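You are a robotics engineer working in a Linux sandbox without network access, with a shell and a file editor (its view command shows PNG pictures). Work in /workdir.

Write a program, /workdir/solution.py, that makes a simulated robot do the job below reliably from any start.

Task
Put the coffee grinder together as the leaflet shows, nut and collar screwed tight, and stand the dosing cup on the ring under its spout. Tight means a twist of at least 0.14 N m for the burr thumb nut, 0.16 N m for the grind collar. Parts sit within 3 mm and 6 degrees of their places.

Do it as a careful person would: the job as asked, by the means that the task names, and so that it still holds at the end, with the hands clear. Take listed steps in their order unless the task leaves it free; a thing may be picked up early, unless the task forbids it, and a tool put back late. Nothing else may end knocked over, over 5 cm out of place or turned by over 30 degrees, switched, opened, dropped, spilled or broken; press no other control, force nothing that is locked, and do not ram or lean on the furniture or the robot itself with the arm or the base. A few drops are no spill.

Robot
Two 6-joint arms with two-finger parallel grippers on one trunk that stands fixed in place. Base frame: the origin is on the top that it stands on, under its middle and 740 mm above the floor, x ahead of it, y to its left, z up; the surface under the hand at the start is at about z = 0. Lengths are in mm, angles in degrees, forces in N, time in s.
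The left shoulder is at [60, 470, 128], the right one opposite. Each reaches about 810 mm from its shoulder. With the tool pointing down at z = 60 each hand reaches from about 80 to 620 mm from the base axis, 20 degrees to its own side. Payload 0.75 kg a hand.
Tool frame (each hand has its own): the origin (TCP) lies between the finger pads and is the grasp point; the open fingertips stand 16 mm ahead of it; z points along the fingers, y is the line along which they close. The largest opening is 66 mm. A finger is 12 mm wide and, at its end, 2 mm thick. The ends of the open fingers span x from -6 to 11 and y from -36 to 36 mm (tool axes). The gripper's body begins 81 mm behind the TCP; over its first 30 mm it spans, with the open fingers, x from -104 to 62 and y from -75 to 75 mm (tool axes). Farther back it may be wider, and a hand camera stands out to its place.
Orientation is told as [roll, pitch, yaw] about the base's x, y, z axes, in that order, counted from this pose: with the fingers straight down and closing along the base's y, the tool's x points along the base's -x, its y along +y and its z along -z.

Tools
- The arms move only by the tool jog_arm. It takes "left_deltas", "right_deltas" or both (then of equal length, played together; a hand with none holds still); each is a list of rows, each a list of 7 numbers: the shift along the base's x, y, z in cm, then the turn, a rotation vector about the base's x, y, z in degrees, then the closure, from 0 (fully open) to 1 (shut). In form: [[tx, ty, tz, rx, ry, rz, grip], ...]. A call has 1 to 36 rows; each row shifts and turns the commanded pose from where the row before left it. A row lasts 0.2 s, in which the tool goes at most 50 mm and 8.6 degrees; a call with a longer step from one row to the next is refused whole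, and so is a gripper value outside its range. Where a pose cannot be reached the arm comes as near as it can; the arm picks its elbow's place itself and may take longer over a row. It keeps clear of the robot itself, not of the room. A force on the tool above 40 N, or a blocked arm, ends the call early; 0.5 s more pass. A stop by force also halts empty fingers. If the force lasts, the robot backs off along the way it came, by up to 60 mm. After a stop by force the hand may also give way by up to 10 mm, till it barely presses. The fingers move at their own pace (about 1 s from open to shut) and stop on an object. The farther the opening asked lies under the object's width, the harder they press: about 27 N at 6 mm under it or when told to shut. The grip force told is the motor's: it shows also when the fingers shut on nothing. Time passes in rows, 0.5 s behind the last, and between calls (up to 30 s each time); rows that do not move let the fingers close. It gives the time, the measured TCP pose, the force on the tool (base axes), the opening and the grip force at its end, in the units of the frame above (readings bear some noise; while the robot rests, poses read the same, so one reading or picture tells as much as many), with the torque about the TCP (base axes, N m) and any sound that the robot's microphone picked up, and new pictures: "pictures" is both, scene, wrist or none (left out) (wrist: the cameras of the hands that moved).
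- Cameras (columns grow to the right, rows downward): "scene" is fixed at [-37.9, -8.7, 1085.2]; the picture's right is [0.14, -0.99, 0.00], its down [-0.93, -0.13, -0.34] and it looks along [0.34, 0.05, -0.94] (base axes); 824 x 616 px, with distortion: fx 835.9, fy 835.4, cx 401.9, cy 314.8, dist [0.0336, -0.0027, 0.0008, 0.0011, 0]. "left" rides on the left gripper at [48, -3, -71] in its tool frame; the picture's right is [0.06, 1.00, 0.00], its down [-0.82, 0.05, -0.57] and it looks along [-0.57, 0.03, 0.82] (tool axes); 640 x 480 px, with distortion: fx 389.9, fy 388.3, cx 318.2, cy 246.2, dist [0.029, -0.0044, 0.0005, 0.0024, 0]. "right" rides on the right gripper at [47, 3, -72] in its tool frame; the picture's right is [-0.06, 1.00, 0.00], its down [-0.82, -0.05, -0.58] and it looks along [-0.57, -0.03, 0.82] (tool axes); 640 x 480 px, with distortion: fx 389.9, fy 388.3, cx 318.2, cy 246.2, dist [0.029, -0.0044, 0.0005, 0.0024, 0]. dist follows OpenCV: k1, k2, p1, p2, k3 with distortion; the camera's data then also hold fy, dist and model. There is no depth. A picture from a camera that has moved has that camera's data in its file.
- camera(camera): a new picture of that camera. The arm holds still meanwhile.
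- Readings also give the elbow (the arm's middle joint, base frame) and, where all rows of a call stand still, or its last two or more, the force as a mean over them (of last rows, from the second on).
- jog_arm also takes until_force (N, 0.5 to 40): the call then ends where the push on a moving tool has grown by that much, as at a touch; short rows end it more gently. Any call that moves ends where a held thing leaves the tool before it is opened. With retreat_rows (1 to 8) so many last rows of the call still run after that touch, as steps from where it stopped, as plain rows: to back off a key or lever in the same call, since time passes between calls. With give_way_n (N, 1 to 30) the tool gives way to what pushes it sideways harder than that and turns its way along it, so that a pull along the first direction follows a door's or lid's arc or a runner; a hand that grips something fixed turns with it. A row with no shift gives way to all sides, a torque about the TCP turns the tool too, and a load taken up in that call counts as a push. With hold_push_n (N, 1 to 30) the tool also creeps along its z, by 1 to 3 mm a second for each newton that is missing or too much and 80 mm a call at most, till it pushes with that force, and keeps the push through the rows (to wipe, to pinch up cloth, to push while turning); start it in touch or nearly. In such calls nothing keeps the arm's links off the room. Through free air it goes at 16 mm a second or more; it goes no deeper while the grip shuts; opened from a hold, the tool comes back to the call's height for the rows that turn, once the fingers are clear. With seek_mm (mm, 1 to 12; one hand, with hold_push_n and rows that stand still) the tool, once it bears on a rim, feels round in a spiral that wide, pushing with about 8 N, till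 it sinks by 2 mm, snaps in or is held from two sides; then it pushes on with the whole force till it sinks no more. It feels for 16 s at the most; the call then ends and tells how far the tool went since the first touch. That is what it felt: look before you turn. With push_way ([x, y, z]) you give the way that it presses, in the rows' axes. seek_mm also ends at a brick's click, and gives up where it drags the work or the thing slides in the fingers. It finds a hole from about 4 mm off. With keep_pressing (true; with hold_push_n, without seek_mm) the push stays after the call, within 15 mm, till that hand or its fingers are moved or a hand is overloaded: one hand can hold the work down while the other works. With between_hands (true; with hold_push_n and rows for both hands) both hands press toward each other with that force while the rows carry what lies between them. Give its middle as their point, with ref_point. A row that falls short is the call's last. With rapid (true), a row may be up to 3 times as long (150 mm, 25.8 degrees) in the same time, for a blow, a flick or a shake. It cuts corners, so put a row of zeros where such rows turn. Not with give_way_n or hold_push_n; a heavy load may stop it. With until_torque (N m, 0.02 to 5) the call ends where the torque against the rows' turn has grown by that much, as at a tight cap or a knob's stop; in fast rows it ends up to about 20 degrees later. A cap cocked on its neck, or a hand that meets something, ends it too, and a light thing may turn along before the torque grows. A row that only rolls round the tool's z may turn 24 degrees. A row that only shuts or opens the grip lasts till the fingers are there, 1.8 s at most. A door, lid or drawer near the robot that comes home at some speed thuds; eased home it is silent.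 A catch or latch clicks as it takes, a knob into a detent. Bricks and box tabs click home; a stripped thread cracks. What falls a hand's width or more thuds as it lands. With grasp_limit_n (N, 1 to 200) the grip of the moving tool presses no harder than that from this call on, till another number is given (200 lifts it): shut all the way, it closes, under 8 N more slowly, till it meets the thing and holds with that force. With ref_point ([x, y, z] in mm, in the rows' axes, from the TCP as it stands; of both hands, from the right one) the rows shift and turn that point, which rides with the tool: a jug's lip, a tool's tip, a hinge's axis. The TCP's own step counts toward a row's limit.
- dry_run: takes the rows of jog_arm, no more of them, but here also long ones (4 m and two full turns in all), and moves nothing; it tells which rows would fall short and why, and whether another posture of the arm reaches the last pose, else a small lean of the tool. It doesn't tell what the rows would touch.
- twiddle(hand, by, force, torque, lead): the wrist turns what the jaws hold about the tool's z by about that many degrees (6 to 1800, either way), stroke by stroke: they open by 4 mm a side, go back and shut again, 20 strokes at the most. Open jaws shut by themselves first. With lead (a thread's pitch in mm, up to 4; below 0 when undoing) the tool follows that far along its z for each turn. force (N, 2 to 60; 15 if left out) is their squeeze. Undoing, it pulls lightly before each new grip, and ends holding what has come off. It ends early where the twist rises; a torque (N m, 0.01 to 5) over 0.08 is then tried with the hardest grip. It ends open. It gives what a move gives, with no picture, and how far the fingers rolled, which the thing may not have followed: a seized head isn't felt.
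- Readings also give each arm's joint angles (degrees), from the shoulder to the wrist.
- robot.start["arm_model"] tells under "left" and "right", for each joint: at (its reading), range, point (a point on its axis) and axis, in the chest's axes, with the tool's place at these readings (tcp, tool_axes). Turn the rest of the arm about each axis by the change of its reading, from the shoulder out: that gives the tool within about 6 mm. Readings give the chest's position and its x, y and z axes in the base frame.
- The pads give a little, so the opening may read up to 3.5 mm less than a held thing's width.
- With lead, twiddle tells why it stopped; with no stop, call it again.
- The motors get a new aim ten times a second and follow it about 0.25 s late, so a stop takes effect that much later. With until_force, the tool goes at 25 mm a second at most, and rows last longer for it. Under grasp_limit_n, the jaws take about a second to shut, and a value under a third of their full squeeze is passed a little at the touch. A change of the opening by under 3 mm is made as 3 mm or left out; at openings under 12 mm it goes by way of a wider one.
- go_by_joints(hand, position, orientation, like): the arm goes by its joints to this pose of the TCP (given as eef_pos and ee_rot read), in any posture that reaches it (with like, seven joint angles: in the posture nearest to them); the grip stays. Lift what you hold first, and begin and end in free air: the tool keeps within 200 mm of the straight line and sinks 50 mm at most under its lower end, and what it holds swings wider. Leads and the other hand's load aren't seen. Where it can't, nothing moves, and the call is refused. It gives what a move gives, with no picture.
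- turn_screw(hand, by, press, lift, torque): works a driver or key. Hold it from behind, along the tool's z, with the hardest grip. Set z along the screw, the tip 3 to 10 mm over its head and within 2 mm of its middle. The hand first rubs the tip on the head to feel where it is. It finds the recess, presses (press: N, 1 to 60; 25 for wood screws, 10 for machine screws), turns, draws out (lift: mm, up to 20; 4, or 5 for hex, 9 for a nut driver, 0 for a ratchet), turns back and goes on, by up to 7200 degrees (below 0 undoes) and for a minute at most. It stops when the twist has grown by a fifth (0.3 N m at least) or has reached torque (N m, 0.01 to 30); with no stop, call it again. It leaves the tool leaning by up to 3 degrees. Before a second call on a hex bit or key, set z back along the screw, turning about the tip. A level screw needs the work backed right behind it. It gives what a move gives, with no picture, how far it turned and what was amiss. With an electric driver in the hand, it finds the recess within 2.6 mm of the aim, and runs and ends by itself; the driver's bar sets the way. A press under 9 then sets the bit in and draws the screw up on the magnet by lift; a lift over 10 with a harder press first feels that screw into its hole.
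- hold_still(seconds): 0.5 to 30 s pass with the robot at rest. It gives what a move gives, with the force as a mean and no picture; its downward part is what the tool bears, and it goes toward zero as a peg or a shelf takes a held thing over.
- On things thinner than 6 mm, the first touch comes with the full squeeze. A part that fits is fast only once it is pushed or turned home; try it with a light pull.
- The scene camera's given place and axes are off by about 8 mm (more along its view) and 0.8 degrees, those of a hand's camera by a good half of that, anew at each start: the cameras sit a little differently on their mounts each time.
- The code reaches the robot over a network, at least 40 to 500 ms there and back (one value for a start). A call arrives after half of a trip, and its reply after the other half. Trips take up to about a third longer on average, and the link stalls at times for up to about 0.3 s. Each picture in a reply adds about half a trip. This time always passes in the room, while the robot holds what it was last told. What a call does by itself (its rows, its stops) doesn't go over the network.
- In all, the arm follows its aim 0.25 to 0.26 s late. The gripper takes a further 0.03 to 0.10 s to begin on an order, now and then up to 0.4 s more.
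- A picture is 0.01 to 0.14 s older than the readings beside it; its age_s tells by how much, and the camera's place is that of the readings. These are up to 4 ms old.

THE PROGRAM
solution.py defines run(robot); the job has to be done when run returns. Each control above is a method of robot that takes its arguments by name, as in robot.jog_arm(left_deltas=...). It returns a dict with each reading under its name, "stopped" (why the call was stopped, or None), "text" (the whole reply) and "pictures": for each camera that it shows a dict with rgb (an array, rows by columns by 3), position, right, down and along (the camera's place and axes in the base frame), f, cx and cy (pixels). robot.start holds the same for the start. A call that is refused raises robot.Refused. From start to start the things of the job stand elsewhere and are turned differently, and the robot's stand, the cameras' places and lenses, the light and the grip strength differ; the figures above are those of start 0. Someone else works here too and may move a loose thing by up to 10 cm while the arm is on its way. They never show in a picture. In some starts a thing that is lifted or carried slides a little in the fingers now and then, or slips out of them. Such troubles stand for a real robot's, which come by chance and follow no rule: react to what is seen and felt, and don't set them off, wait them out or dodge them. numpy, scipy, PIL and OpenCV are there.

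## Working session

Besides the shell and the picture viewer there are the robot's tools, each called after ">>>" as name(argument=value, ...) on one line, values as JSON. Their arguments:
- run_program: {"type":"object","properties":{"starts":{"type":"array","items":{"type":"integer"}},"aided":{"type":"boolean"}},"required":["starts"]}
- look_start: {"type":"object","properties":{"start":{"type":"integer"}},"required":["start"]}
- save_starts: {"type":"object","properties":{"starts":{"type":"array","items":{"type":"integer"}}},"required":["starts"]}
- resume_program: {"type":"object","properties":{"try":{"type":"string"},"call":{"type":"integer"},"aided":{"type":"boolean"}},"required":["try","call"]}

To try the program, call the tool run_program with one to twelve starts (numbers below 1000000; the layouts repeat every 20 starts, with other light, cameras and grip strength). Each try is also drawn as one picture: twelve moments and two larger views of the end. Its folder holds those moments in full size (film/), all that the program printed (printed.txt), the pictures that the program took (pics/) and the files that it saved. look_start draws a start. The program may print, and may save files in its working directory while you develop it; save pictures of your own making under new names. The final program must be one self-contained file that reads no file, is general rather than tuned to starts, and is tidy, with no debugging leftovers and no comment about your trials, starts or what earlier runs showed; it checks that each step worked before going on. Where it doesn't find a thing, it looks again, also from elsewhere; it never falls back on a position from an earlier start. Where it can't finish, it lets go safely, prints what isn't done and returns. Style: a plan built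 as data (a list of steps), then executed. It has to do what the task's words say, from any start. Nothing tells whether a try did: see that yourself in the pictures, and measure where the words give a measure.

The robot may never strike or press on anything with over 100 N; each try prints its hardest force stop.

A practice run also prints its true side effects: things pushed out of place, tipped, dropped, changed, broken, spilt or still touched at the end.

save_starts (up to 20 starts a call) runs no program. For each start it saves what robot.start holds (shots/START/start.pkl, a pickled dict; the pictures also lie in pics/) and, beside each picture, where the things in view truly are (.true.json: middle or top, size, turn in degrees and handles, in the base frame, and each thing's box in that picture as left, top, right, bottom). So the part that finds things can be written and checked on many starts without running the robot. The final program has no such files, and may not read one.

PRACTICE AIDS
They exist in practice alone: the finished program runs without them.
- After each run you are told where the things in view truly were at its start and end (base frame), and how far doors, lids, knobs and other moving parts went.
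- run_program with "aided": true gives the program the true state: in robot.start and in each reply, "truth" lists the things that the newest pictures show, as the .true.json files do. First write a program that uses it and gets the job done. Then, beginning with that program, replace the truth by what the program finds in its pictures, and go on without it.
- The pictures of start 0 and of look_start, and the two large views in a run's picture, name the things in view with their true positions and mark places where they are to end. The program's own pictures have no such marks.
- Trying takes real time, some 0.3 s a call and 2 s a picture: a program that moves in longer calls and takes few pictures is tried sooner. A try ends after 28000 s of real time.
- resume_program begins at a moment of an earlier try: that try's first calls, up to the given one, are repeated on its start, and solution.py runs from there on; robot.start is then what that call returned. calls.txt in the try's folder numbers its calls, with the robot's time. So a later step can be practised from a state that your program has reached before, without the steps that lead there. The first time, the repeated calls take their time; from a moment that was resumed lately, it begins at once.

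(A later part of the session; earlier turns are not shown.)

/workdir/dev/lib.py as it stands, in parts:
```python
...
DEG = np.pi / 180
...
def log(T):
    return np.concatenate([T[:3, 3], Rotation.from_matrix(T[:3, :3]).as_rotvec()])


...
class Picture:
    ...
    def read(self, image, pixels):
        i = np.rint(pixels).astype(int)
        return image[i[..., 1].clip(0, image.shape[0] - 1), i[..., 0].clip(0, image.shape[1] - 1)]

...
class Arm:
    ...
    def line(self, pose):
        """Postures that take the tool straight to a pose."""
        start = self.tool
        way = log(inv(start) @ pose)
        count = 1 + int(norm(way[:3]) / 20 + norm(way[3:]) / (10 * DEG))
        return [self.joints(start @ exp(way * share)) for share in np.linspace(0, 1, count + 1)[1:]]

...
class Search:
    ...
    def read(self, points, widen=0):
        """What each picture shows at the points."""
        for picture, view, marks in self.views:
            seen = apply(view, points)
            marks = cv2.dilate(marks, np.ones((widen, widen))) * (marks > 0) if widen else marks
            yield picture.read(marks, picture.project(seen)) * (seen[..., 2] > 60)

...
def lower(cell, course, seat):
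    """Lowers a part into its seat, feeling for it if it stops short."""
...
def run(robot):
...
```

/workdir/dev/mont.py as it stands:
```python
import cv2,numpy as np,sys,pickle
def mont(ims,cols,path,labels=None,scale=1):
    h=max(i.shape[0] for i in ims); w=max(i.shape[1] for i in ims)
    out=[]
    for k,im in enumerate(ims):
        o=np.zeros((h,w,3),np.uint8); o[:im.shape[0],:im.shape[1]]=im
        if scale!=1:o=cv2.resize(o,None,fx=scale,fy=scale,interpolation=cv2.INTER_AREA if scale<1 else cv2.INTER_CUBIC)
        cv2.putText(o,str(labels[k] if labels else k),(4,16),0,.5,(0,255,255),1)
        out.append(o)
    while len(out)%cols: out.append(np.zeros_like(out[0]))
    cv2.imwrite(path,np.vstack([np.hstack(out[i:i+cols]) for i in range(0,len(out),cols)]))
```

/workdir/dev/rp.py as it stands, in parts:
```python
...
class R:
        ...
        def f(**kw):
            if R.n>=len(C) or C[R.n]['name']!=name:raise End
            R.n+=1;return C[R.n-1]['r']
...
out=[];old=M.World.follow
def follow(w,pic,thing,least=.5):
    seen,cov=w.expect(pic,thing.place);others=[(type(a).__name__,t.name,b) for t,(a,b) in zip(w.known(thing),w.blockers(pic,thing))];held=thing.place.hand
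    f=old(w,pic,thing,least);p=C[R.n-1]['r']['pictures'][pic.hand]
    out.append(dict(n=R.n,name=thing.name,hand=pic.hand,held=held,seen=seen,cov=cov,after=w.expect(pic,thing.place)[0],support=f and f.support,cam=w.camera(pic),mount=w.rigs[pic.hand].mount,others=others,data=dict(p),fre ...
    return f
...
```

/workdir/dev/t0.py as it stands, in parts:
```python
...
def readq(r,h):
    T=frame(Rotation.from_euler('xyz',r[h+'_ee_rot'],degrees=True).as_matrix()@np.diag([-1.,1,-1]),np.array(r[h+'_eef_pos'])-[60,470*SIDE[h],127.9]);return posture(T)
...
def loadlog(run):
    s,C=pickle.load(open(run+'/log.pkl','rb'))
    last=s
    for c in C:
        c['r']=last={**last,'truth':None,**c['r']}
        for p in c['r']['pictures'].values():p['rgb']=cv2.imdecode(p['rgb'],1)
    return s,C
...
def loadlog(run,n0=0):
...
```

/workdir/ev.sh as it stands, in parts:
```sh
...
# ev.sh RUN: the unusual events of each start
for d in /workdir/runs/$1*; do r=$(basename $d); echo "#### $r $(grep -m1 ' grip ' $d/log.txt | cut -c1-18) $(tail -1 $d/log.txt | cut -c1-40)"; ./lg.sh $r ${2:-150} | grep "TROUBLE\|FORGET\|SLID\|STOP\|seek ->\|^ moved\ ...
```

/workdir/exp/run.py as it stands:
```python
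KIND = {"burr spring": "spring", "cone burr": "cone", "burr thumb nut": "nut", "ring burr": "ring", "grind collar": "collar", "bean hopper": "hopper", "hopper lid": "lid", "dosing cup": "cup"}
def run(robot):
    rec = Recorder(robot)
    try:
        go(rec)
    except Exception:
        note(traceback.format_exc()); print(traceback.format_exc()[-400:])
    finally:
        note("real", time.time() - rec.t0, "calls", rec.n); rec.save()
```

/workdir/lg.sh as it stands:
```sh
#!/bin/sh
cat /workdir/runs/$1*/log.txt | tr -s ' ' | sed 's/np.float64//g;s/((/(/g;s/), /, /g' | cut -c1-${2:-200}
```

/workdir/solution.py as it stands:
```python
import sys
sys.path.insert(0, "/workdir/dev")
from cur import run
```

```bash
cd /workdir && ./lg.sh 031_start2 330 | sed -n '/^STROKE left 10.0 152/,/== stand the cup/p' | grep -v "^ settle" | tail -62 | cut -c1-260
```

```text
 same [-0.38 0.14 0.22 0.03 0.35 0. ]
 follow right grinder []
 track hopper [ 1.2 -0.55 -1.6 0. ] 0.18 0.17
 lined up [ 2.18 1.69 215.95] [None, True, None] T: inG true [ 3.1 0.8 250. ] est [ 2.2 1.6 249.9] tilt 0 yaw 72.0
 press [ 0. 0. 184.5] -> [ -0.96 0.83 186.37] 56.7 [7.2, 15.1, 8.7]
 press [ 0. 0. 173.6] -> [ -1.2 0.12 182.06] 56.7 [4.2, 8.6, 5.4]
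 track hopper [ 0.9 -0.35 -1.1 0.4 ] 0.17 0.09
 STOP right stopped in row 10 (right hand): it sank and bears again, or is held from two sides; the commanded pose is now the measured one ["right joints allow a turn about the tool's z of: [170.0, -170.0]", 'the right tool went since the first touch: [0.2, 0.
 seek -> [ -5.95 3.82 171.29] ['the right tool went since the first touch: [0.2, 0.9, -5.6]', 'stopped in row 10 (right hand): it sank and bears again, or is held from two sides; the commanded pose is now the measured one']
 SLID hopper [ 1.3 -0.55 4.1 4.2 ] 0.04 -0.02
 load None
 lowered [ -3.01 2.52 175.28] T: inG true [ -0.1 -0.8 211. ] est [ -2.7 1.9 209.2] tilt 0 yaw 74.0
 follow right grinder [(0.85, 0.8, 33, (0.85, 0.7, 33)]
 same [-0.25 -0.28 0. 0. 0. -0.08]
 follow right hopper [(0.7, 0.7, 152, (0.7, 0.2, 152)]
 same [-0.31 -0.25 0.56 -0.13 -0.15 -0. ]
 confirm hopper [True, True] [-0.07 0.02 0.56] 0.2 T: inG true [ -0.1 -0.8 211. ] est [ -0.2 0.1 211.1] tilt 0 yaw 74.0
KEPT s10 call 802 t 1377.1
== put the lid on the hopper t 1377.1
 grasp lid 6.72 ('right', 28, np.int64(208))
 follow right lid [(0.78, 2.1, 183, (0.78, 1.9, 183)]
 same [-0.08 0.1 0.06 0.04 0.09 0. ]
 follow right lid [(0.76, 1.5, 184, (0.76, 1.5, 184)]
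 same [-0.02 -0.01 0.05 -0.03 0.08 0. ]
 follow right lid [(0.72, 1.6, 180, (0.72, 1.6, 180)]
 same [-0.01 0.01 0.06 0.02 0.01 -0. ]
 follow right lid [(0.72, 1.0, 159, (0.72, 1.0, 159)]
 same [ 0.01 0.02 0.03 -0.02 0.03 0. ]
 grip 16.4 33.3 T: est-true [-4.8 -2.4 0.2] tilt 0 yaw -1.0
 load (0.68, 0.5, 116)
 track lid [ 0.1 0. -0.1 0. ] 0.31 0.31
 held 16.4 T: est-true [-3.9 -2.5 0.5] tilt 0 yaw -1.0
 follow right grinder [(0.74, 1.3, 45, (0.69, 1.0, 45)]
 same [-0.23 0.08 0. 0. -0. 0.02]
 track lid [-1.2 -0.05 0.4 1.6 ] 0.23 0.19
 follow right grinder [(0.71, 1.7, 68, (0.66, 1.5, 68)]
 same [-0.05 0.01 0. -0. -0. -0.01]
 track lid [-0.5 -0.1 0.1 0.4] 0.22 0.19
 follow left grinder [(0.68, 1.4, 331, (0.68, 1.3, 332)]
 same [ 0.06 0.06 -0. -0. -0. -0.05]
 follow left lid [(0.73, 1.9, 112)]
 same [-0.01 -0.06 0.26 -0.07 -0.11 -0. ]
 follow right grinder [(0.72, 1.2, 68, (0.73, 1.1, 68)]
 same [-0.05 -0.01 0. 0. -0. -0. ]
 track lid [-0.9 -0.05 0.3 0.8 ] 0.24 0.18
 lined up [ 0.74 -0.21 250.91] [True, True, True, True] T: inG true [ 0.8 -1.9 265. ] est [ 0.6 -0.2 264.9] tilt 1 yaw -145.0
 press [ 0. 0. 240.5] -> [ -0.11 -0.59 243.02] 16.4 [6.8, 12.9, 5.3]
 press [ 0. 0. 240.5] -> [ 1.09 -2.56 243.93] 16.4 [-1.5, -4.5, -1.8]
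 press [ 0. 0. 240.5] -> [ 1.36 -2.14 244.62] 16.4 [-5.2, -11.2, -7.6]
 track lid [-1.1 -0.05 0.5 0.4 ] 0.24 0.18
 seek -> [ -7.24 1.61 238.29] ['the right tool went since the first touch: [0.5, 5.0, 0.3]']
 SLID lid [ 1.2 -0.1 0.8 5.2] 0.18 0.07
 load (0.56, 0.8, 122)
 lowered [ -4.8 0.24 239.29] T: inG true [ -5. -0.3 254. ] est [ -5.7 0.4 253.3] tilt 4 yaw -140.0
 STOP right None ["right hand out of reach, approached as far as the arm can: row 1 (row 1: the arm can't take that pose from this posture; short by 0.0 mm and 5.0 degrees)", "right joints allow a turn about the tool's z of: [170.0, -170.0]"]
 follow right grinder [(0.76, 1.9, 53, (0.77, 1.9, 52)]
 same [-0.08 -0.44 0. 0. -0. 0. ]
 follow right lid [(0.7, 0.9, 159, (0.7, 0.2, 159)]
 same [-0.46 -0.38 0.6 -0.05 0.15 0. ]
 confirm lid [True, True] [-0.4 0.05 0.6 ] 0.16 T: inG true [ -0.2 -1.8 252. ] est [ -0.4 0.1 252. ] tilt 0 yaw -141.0
KEPT s11 call 843 t 1468.8
== stand the cup on the ring under the spout t 1468.8
```

```bash
cd /workdir/dev && cat > tq.py <<'E'
from t0 import *
s,C=loadlog(sys.argv[1]);h=sys.argv[2];last=None;line=[]
for i,c in enumerate(C[int(sys.argv[3]):int(sys.argv[4])],int(sys.argv[3])+1):
    r=c['r'];q=readq(r,h)[5]/DEG;y=[t.get('yaw') for t in r.get('truth') or [] if sys.argv[5] in t['name']];g=[(*map(int,t['centre'][:2]),int(t['yaw'])) for t in r.get('truth') or [] if t['name']=='coffee grinder']
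    line.append('%d:q%.0f w%.0f T%.2f y%s %s'%(i,q,r[h+'_width'],r[h+'_ft_torque'][2],y and int(y[0]),g if g!=last else ''));last=g
print(' | '.join(line))
print([(i,l) for i,c in enumerate(C) for l in c['r']['text'].split('\n') if 'sound' in l.lower() or 'heard' in l or 'crack' in l or 'click' in l or 'thud' in l])
E
grep -h "KEPT s9" ../runs/031_start{2,3}/log.txt; python3 - <<'E'
import re,subprocess
for s,h in((2,'left'),(3,'right')):
    n=int(re.search(r'KEPT s9 call (\d+)',open('/workdir/runs/031_start%d/log.txt'%s).read())[1])
    print(subprocess.run(['python3','tq.py','031_start%d'%s,h,str(n-22),str(n),'collar'],capture_output=True,text=True).stdout)
E
```

```text
KEPT s9 call 759 t 1295.0
KEPT s9 call 855 t 1407.7
738:q-81 w66 T-0.07 y116 [(280, 2, -84)] | 739:q-81 w66 T-0.04 y116  | 740:q-81 w56 T-0.05 y116  | 741:q-74 w56 T0.12 y108  | 742:q-66 w56 T0.10 y100  | 743:q-58 w56 T0.07 y93  | 744:q-50 w56 T0.05 y85  | 745:q-42 w56 T0.09 y77  | 746:q-33 w56 T0.11 y69  | 747:q-25 w56 T0.18 y61  | 748:q-17 w56 T0.25 y53  | 749:q-8 w56 T0.30 y45 [(280, 3, -84)] | 750:q-1 w56 T0.62 y39  | 751:q1 w66 T0.02 y39  | 752:q-81 w66 T-0.06 y39  | 753:q-81 w66 T-0.09 y39  | 754:q-82 w56 T-0.11 y39  | 755:q-76 w56 T0.52 y39  | 756:q-70 w56 T1.09 y39  | 757:q-66 w66 T0.07 y39  | 758:q-66 w66 T0.00 y39  | 759:q-66 w66 T-0.01 y39 
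[]

834:q-70 w56 T0.05 y60 [(286, -79, 86)] | 835:q-61 w56 T0.06 y52  | 836:q-53 w56 T0.06 y44 [(286, -79, 85)] | 837:q-46 w56 T0.09 y36  | 838:q-37 w56 T0.09 y28 [(286, -80, 85)] | 839:q-29 w56 T0.03 y20  | 840:q-22 w56 T0.08 y12  | 841:q-14 w56 T0.12 y5  | 842:q-7 w56 T0.26 y-3  | 843:q1 w56 T0.34 y-11  | 844:q2 w66 T0.04 y-11  | 845:q-142 w66 T-0.03 y-11  | 846:q-142 w66 T-0.01 y-11  | 847:q-142 w66 T-0.02 y-11  | 848:q-142 w66 T0.03 y-11  | 849:q-142 w66 T0.02 y-11  | 850:q-142 w56 T-0.05 y-11  | 851:q-134 w56 T0.32 y-15  | 852:q-129 w56 T0.97 y-15  | 853:q-125 w66 T-0.01 y-15  | 854:q-125 w66 T0.01 y-15  | 855:q-125 w66 T-0.02 y-15 
[]
```

```bash
cd /workdir/dev && python3 - <<'E'
import re,subprocess
for s,h,k in((1,'left',42),(2,'left',42),(3,'right',42),(4,'left',42)):
    n=int(re.search(r'KEPT s7 call (\d+)',open('/workdir/runs/031_start%d/log.txt'%s).read())[1])
    o=subprocess.run(['python3','tq.py','031_start%d'%s,h,str(n-k),str(n-2),'nut'],capture_output=True,text=True).stdout
    print(s,n,' '.join('%s/%s/%s'%m for m in re.findall(r'q(-?\d+) w1[89] T(\S+) y(\S+)',o)),re.findall(r'\[\(.*?\)\]',o))
E
```

```text
1 461 -83/0.07/-68 -75/0.08/-76 -67/0.13/-84 -59/0.05/-92 -51/0.09/-100 -43/0.09/-108 -35/0.12/-116 -27/0.06/-123 -18/0.07/-131 -9/0.03/-139 -1/0.07/-147 8/0.06/-155 16/0.03/-163 25/0.07/-171 34/0.10/-179 42/0.08/173 50/0.13/166 58/0.18/162 66/0.20/159 73/0.27/156 81/0.28/154 89/0.29/154 -91/0.02/154 -84/0.21/154 -76/0.35/153 -68/0.18/153 -60/0.23/153 -52/0.20/153 -44/0.37/153 -36/0.32/152 -27/0.13/152 -19/0.26/152 ['[(305, -6, -28)]']
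2 511 63/0.10/171 71/0.11/163 79/0.11/155 86/0.07/148 -87/-0.06/148 -78/0.06/139 -71/0.04/132 -62/0.07/124 -54/0.06/116 -46/0.03/108 -37/0.04/100 -29/0.09/93 -21/0.10/89 -13/0.15/84 -5/0.27/80 4/0.22/80 13/0.14/79 22/0.16/79 30/0.28/79 -86/0.00/79 -78/0.20/79 -71/0.18/79 -63/0.25/79 -55/0.21/79 -46/0.16/79 -38/0.24/79 -30/0.23/79 -21/0.18/79 -12/0.11/79 ['[(280, 2, -84)]']
3 562 -141/-0.02/-62 -134/0.05/-70 -126/0.07/-78 -118/0.05/-86 -109/0.06/-94 -101/0.05/-102 -94/0.10/-109 -86/0.03/-117 -77/0.05/-126 -69/0.04/-133 -61/0.04/-142 -54/0.07/-149 -45/0.04/-158 -38/0.03/-165 -30/0.20/-173 -22/0.13/-174 -14/0.14/-174 -7/0.25/-177 1/0.15/-177 10/0.10/-177 -142/-0.01/-177 -134/0.07/-177 -126/0.20/-178 -118/0.23/-178 -110/0.16/-178 -102/0.13/-178 -94/0.23/-178 -86/0.16/-178 -78/0.16/-178 -70/0.07/-178 ['[(286, -79, 86)]']
4 512 -139/-0.01/-86 -132/0.04/-94 -124/0.00/-102 -115/0.02/-110 -107/0.05/-118 -99/0.01/-126 -91/0.04/-134 -83/0.06/-142 -75/0.06/-150 -67/0.05/-158 -60/0.01/-166 -51/0.02/-174 -43/0.03/178 -36/0.04/170 -27/0.02/162 -20/0.07/154 -12/0.10/146 -4/0.05/140 4/0.13/139 12/0.13/139 19/0.25/137 28/0.16/136 36/0.17/136 44/0.16/136 -139/-0.04/136 -132/0.13/136 -124/0.25/136 -116/0.14/136 -108/0.10/136 -100/0.20/135 -92/0.15/135 -84/0.14/135 -76/0.09/135 -68/0.23/135 ['[(201, 65, 179)]']
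```

```bash
cd /workdir && ./lg.sh 031_start3 330 | sed -n '/== put the second/,/== put the third/p' | grep -v "^ settle\|^ same" | sed 's/\["\(left\|right\) joints.*//;s/, .stopped in.*//' | cut -c1-170; ./lg.sh 031_start4 330 | sed -n '/== put the second/,/== put the third/p' | grep "track\|SLID\|T:\|press"| cut -c1-170;  (cd dev; OMP_NUM_THREADS=1 python3 - <<'E'
import re
s=open('rp.py').read().replace("def follow(w,pic,thing,least=.5):","def follow(w,pic,thing):").replace("old(w,pic,thing,least)","old(w,pic,thing)").replace("support=f and f.support","shown=f")
open('rp.py','w').write(s)
E
)
```

```text
== put the second spring into its pocket t 198.2
 grasp spring 2 6.8 ('right', 18, np.int64(100))
 follow right spring 2 [(0.8, 3.9, 44, (0.79, 2.5, 44)]
 follow right spring 2 [(0.75, 4.3, 44, (0.75, 3.5, 44)]
 follow right spring 2 [(0.81, 6.3, 44, (0.77, 4.9, 44)]
 follow right spring 2 [(0.79, 5.5, 44, (0.79, 5.5, 44)]
 grip 8.8 27.7 T: inG true [ -1.5 -171. 13. ] est [ -1.1 -170.6 12.3] tilt 1 yaw 118.0
 load (0.81, 5.0, 20)
 SLID spring 2 [-0.7 0.05 0.5 3.4 ] 0.66 0.51
 load (0.82, 4.6, 21)
 held 8.8 T: inG true [ -3.5 -171.1 59. ] est [ -3.9 -170.3 58.5] tilt 1 yaw 118.0
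 follow right grinder [(0.77, 1.2, 257, (0.77, 0.7, 257)]
 track spring 2 [0. 0. 0. 0.] 0.73 0.73
 follow right grinder [(0.78, 1.8, 159, (0.78, 1.5, 159)]
 track spring 2 [ 1.9 -0.2 -1.5 -3.4] 0.61 0.59
 follow left grinder [(0.71, 1.2, 245, (0.71, 0.8, 244)]
 follow left spring 2 []
 follow right grinder [(0.79, 1.2, 154, (0.79, 1.1, 154)]
 SLID spring 2 [ 2.2 -0.15 -1.8 -3. ] 0.61 0.47
 load (0.83, 3.5, 22)
 lined up [-18.31 -11.98 149.19] [True, True, True, True] T: inG true [-20.3 -12.4 164. ] est [-20.6 -11.7 161.9] tilt 2 yaw 97.0
 press [-20.78 -12. 142.1 ] -> [-21.17 -12.11 144.58] 8.8 [5.0, 10.3, 5.5]
 press [-20.78 -12. 142.1 ] -> [-21.22 -11.57 144.57] 8.8 [4.8, 10.1, 6.2]
 press [-20.78 -12. 142.1 ] -> [-19.59 -12.17 143.06] 8.8 [7.9, 14.0, 3.0]
 press [-20.78 -12. 130.1 ] -> [-19.3 -12.24 138.53] 8.8 [1.6, 2.6, 14.4]
 track spring 2 [-0.3 0.25 0.7 0.4 ] 0.56 0.5
 STOP right stopped in row 10 (right hand): it sank and bears again, or is held from two sides; the commanded pose is now the measured one 
 seek -> [-21.53 -11.82 131.16] ['the right tool went since the first touch: [-0.2, -1.8, -7.2]'
 SLID spring 2 [ 1. 0.2 -0.8 9.8] 0.33 -0.09
 load None
 lowered [-23.91 -11.46 130.73] T: inG true [-20.3 -13.4 147. ] est [-21.9 -11.6 143.5] tilt 5 yaw 99.0
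 follow right grinder [(0.81, 0.4, 283, (0.81, 0.2, 283)]
 follow right spring 2 [(0.71, 2.0, 33, (0.81, 1.3, 25)]
 moved [-0.12 0.2 0.12 -0.89 -7.15 0. ]
 confirm spring 2 [True, True] [0.19 0.15 0.12] 7.2 T: inG true [-21.3 -12.4 146. ] est [-22.2 -11.6 146. ] tilt 0 yaw 100.0
 follow right grinder [(0.8, 1.2, 345, (0.8, 0.5, 345)]
 follow right spring 2 [(0.64, 1.9, 40, (0.7, 1.0, 29)]
 moved [ 0.55 0.55 1.3 5.02 -2.9 -0.01]
 confirm spring 2 [True, True] [0.5 0.89 1.45] 11.06 T: inG true [-21.3 -12.4 146. ] est [-22.6 -12. 147.2] tilt 0 yaw 100.0
 follow right grinder [(0.73, 1.4, 247, (0.73, 1.3, 247)]
 follow right spring 2 [(0.76, 1.5, 22, (0.77, 1.1, 22)]
 confirm spring 2 [True, True] [ 2.72 1.36 -0.31] 9.13 T: inG true [-21.3 -12.4 146. ] est [-19.9 -11.5 145.5] tilt 0 yaw 100.0
TROUBLE the spring 2 does not sit right
== put the second spring into its pocket t 284.1
 grasp spring 2 7.88 ('right', 18, np.int64(332))
 follow right spring 2 [(0.5, 2.3, 44, (0.58, 3.6, 44)]
 moved [-1.91 -0.98 -3.96 -3.98 8.37 0. ]
 follow right spring 2 [(0.66, 2.7, 31, (0.7, 2.0, 25)]
 moved [-0.59 -4.2 2.41 -7.22 -0.03 0.05]
 follow right spring 2 [(0.71, 2.3, 25, (0.71, 1.3, 24)]
 follow right spring 2 [(0.73, 1.7, 19, (0.71, 1.0, 21)]
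 grip 8.8 28.1 T: inG true [-21.6 -12.7 146. ] est [-19.6 -13.6 142.4] tilt 2 yaw 93.0
 load None
 SLID spring 2 [ 2.1 -0.4 -3.9 7.8] 0.33 -0.26
 load (0.8, 4.6, 20)
 held 8.8 T: inG true [-21.3 -11.4 184. ] est [-21.3 -13.8 178.6] tilt 8 yaw 96.0
 follow right grinder [(0.68, 7.4, 300, (0.74, 1.2, 298)]
 moved [-2.46 -1.72 0. 0. 0. -2.27]
 track spring 2 [0. 0. 0. 0.] 0.86 0.86
 follow right grinder [(0.78, 1.8, 187, (0.77, 1.3, 187)]
 track spring 2 [0. 0.05 0. 0. ] 0.71 0.71
 follow left grinder [(0.69, 1.3, 264, (0.69, 1.0, 264)]
 follow left spring 2 []
 follow right grinder [(0.79, 1.1, 190, (0.79, 0.7, 190)]
 track spring 2 [-0.1 0.05 0.1 0.4 ] 0.73 0.73
 lined up [-20.19 -11.67 154.17] [True, True, True, True] T: inG true [-23.3 -11.6 173. ] est [-20.2 -11.6 167.1] tilt 1 yaw 100.0
 press [-20.78 -12. 142.1 ] -> [-20.32 -12.38 143.1 ] 8.8 [-0.6, 0.2, 3.3]
 press [-20.78 -12. 130.1 ] -> [-15.59 -14.04 138.55] 8.8 [3.7, 7.8, 18.2]
 SLID spring 2 [-1.4 0.2 2.6 -3.8] 0.39 0.06
 load (0.79, 2.4, 17)
 STOP right stopped in row 10 (right hand): it sank and bears again, or is held from two sides; the commanded pose is now the measured one 
 seek -> [-18.98 -12.39 127.46] ['the right tool went since the first touch: [-0.1, -1.8, -11.7]'
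 SLID spring 2 [1.9 0.05 2.7 3.2 ] 0.29 -0.02
 load None
 lowered [-18.34 -12.63 130.22] T: inG true [-21.1 -13.4 147. ] est [-18.3 -12.6 143.1] tilt 3 yaw 100.0
 follow right grinder [(0.79, 1.0, 274, (0.79, 1.0, 274)]
 follow right spring 2 [(0.75, 1.8, 25, (0.75, 0.5, 26)]
 confirm spring 2 [True, True] [-0.69 0.33 -0.78] 0.56 T: inG true [-21.1 -13.4 146. ] est [-21.6 -11.7 145.2] tilt 0 yaw 100.0
KEPT s4 call 191 t 350.7
== put the third spring into its pocket t 350.7
 grip 8.7 23.5 T: inG true [ 208.3 -216.4 13. ] est [ 209. -214.7 12.7] tilt 0 yaw -105.0
 track spring 2 [ 0.1 0. -0.1 0. ] 0.93 0.93
 held 8.7 T: inG true [ 209.3 -216.4 57. ] est [ 209.7 -214.4 57.7] tilt 0 yaw -105.0
 SLID spring 2 [ 2.6 0. -2.6 -3. ] 0.45 0.31
 track spring 2 [0. 0. 0. 0.4] 0.64 0.63
 track spring 2 [0. 0. 0. 0.4] 0.65 0.65
 lined up [-19.43 -11.05 149.82] [True, True, True, True] T: inG true [-19.3 -12.3 173. ] est [-19.2 -10.8 162.7] tilt 1 yaw -126.0
 press [-20.78 -12. 142.1 ] -> [-20.24 -12.09 141.76] 8.7 [0.2, -3.1, 4.3]
 press [-20.78 -12. 130.1 ] -> [-20.85 -12.07 132.57] 8.7 [1.0, -3.2, 4.9]
 track spring 2 [-0. 0. -0. 1.] 0.53 0.51
 lowered [-20.75 -12.17 132.07] T: inG true [-21.3 -14.4 155. ] est [-20.7 -12.2 145. ] tilt 3 yaw -125.0
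 confirm spring 2 [True, True] [-0.56 -0.73 -0.69] 0.32 T: inG true [-21.3 -13.4 146. ] est [-21.3 -12.7 145.3] tilt 0 yaw -125.0
```

```bash
cd /workdir/dev; export OMP_NUM_THREADS=1; time (python3 rp.py 031_start1 cur31 & python3 rp.py 031_start2 cur31; wait; python3 rp.py 031_start3 cur31 & python3 rp.py 031_start4 cur31; wait)
```

```text
done
227 834 834
done
234 884 884
done
211 920 920
done
232 981 981
real	4m11.643s
user	8m1.414s
sys	0m3.852s
```

```bash
cd /workdir; ls; wc -l src/*.py; cat build.py; cat mk.sh
```

```text
build.py
dev
ev.sh
exp
exp_old
lf.sh
lg.sh
log.txt
mk.sh
pics
runs
shots
solution.py
src
src_s3
src_s4
src_s5
start0
  166 src/10_geometry.py
  216 src/20_shapes.py
  246 src/30_vision.py
  211 src/40_world.py
  349 src/50_motion.py
  155 src/55_finding.py
  188 src/60_planning.py
  435 src/70_skills.py
   83 src/80_plan.py
 2049 total
"build.py [final | exp.py ...]: concatenates src/*.py to dev/lib.py and to solution.py"
import sys,glob,re
src=''.join(open(f).read() for f in sorted(glob.glob('/workdir/src/*.py')))
open('/workdir/dev/lib.py','w').write(src)
if sys.argv[1:]==['final']:
    open('/workdir/solution.py','w').write(re.sub(r'(?m)^ *note\(.*\n','',src))
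elif len(sys.argv)>1:
    open('/workdir/solution.py','w').write(src+''.join('\n\n'+open(f).read() for f in sys.argv[1:]))
#!/bin/sh
# mk.sh eN : dev build; solution.py becomes a stub that imports dev/cur.py (so state can be pickled)
cd /workdir; python3 build.py exp/rec.py exp/run.py exp/lab.py exp/$1.py && mv solution.py dev/cur.py && (cd /tmp; python3 -B -c "import sys;sys.path.insert(0,'/workdir/dev');import cur")
printf 'import sys\nsys.path.insert(0, "/workdir/dev")\nfrom cur import run\n' > solution.py
```

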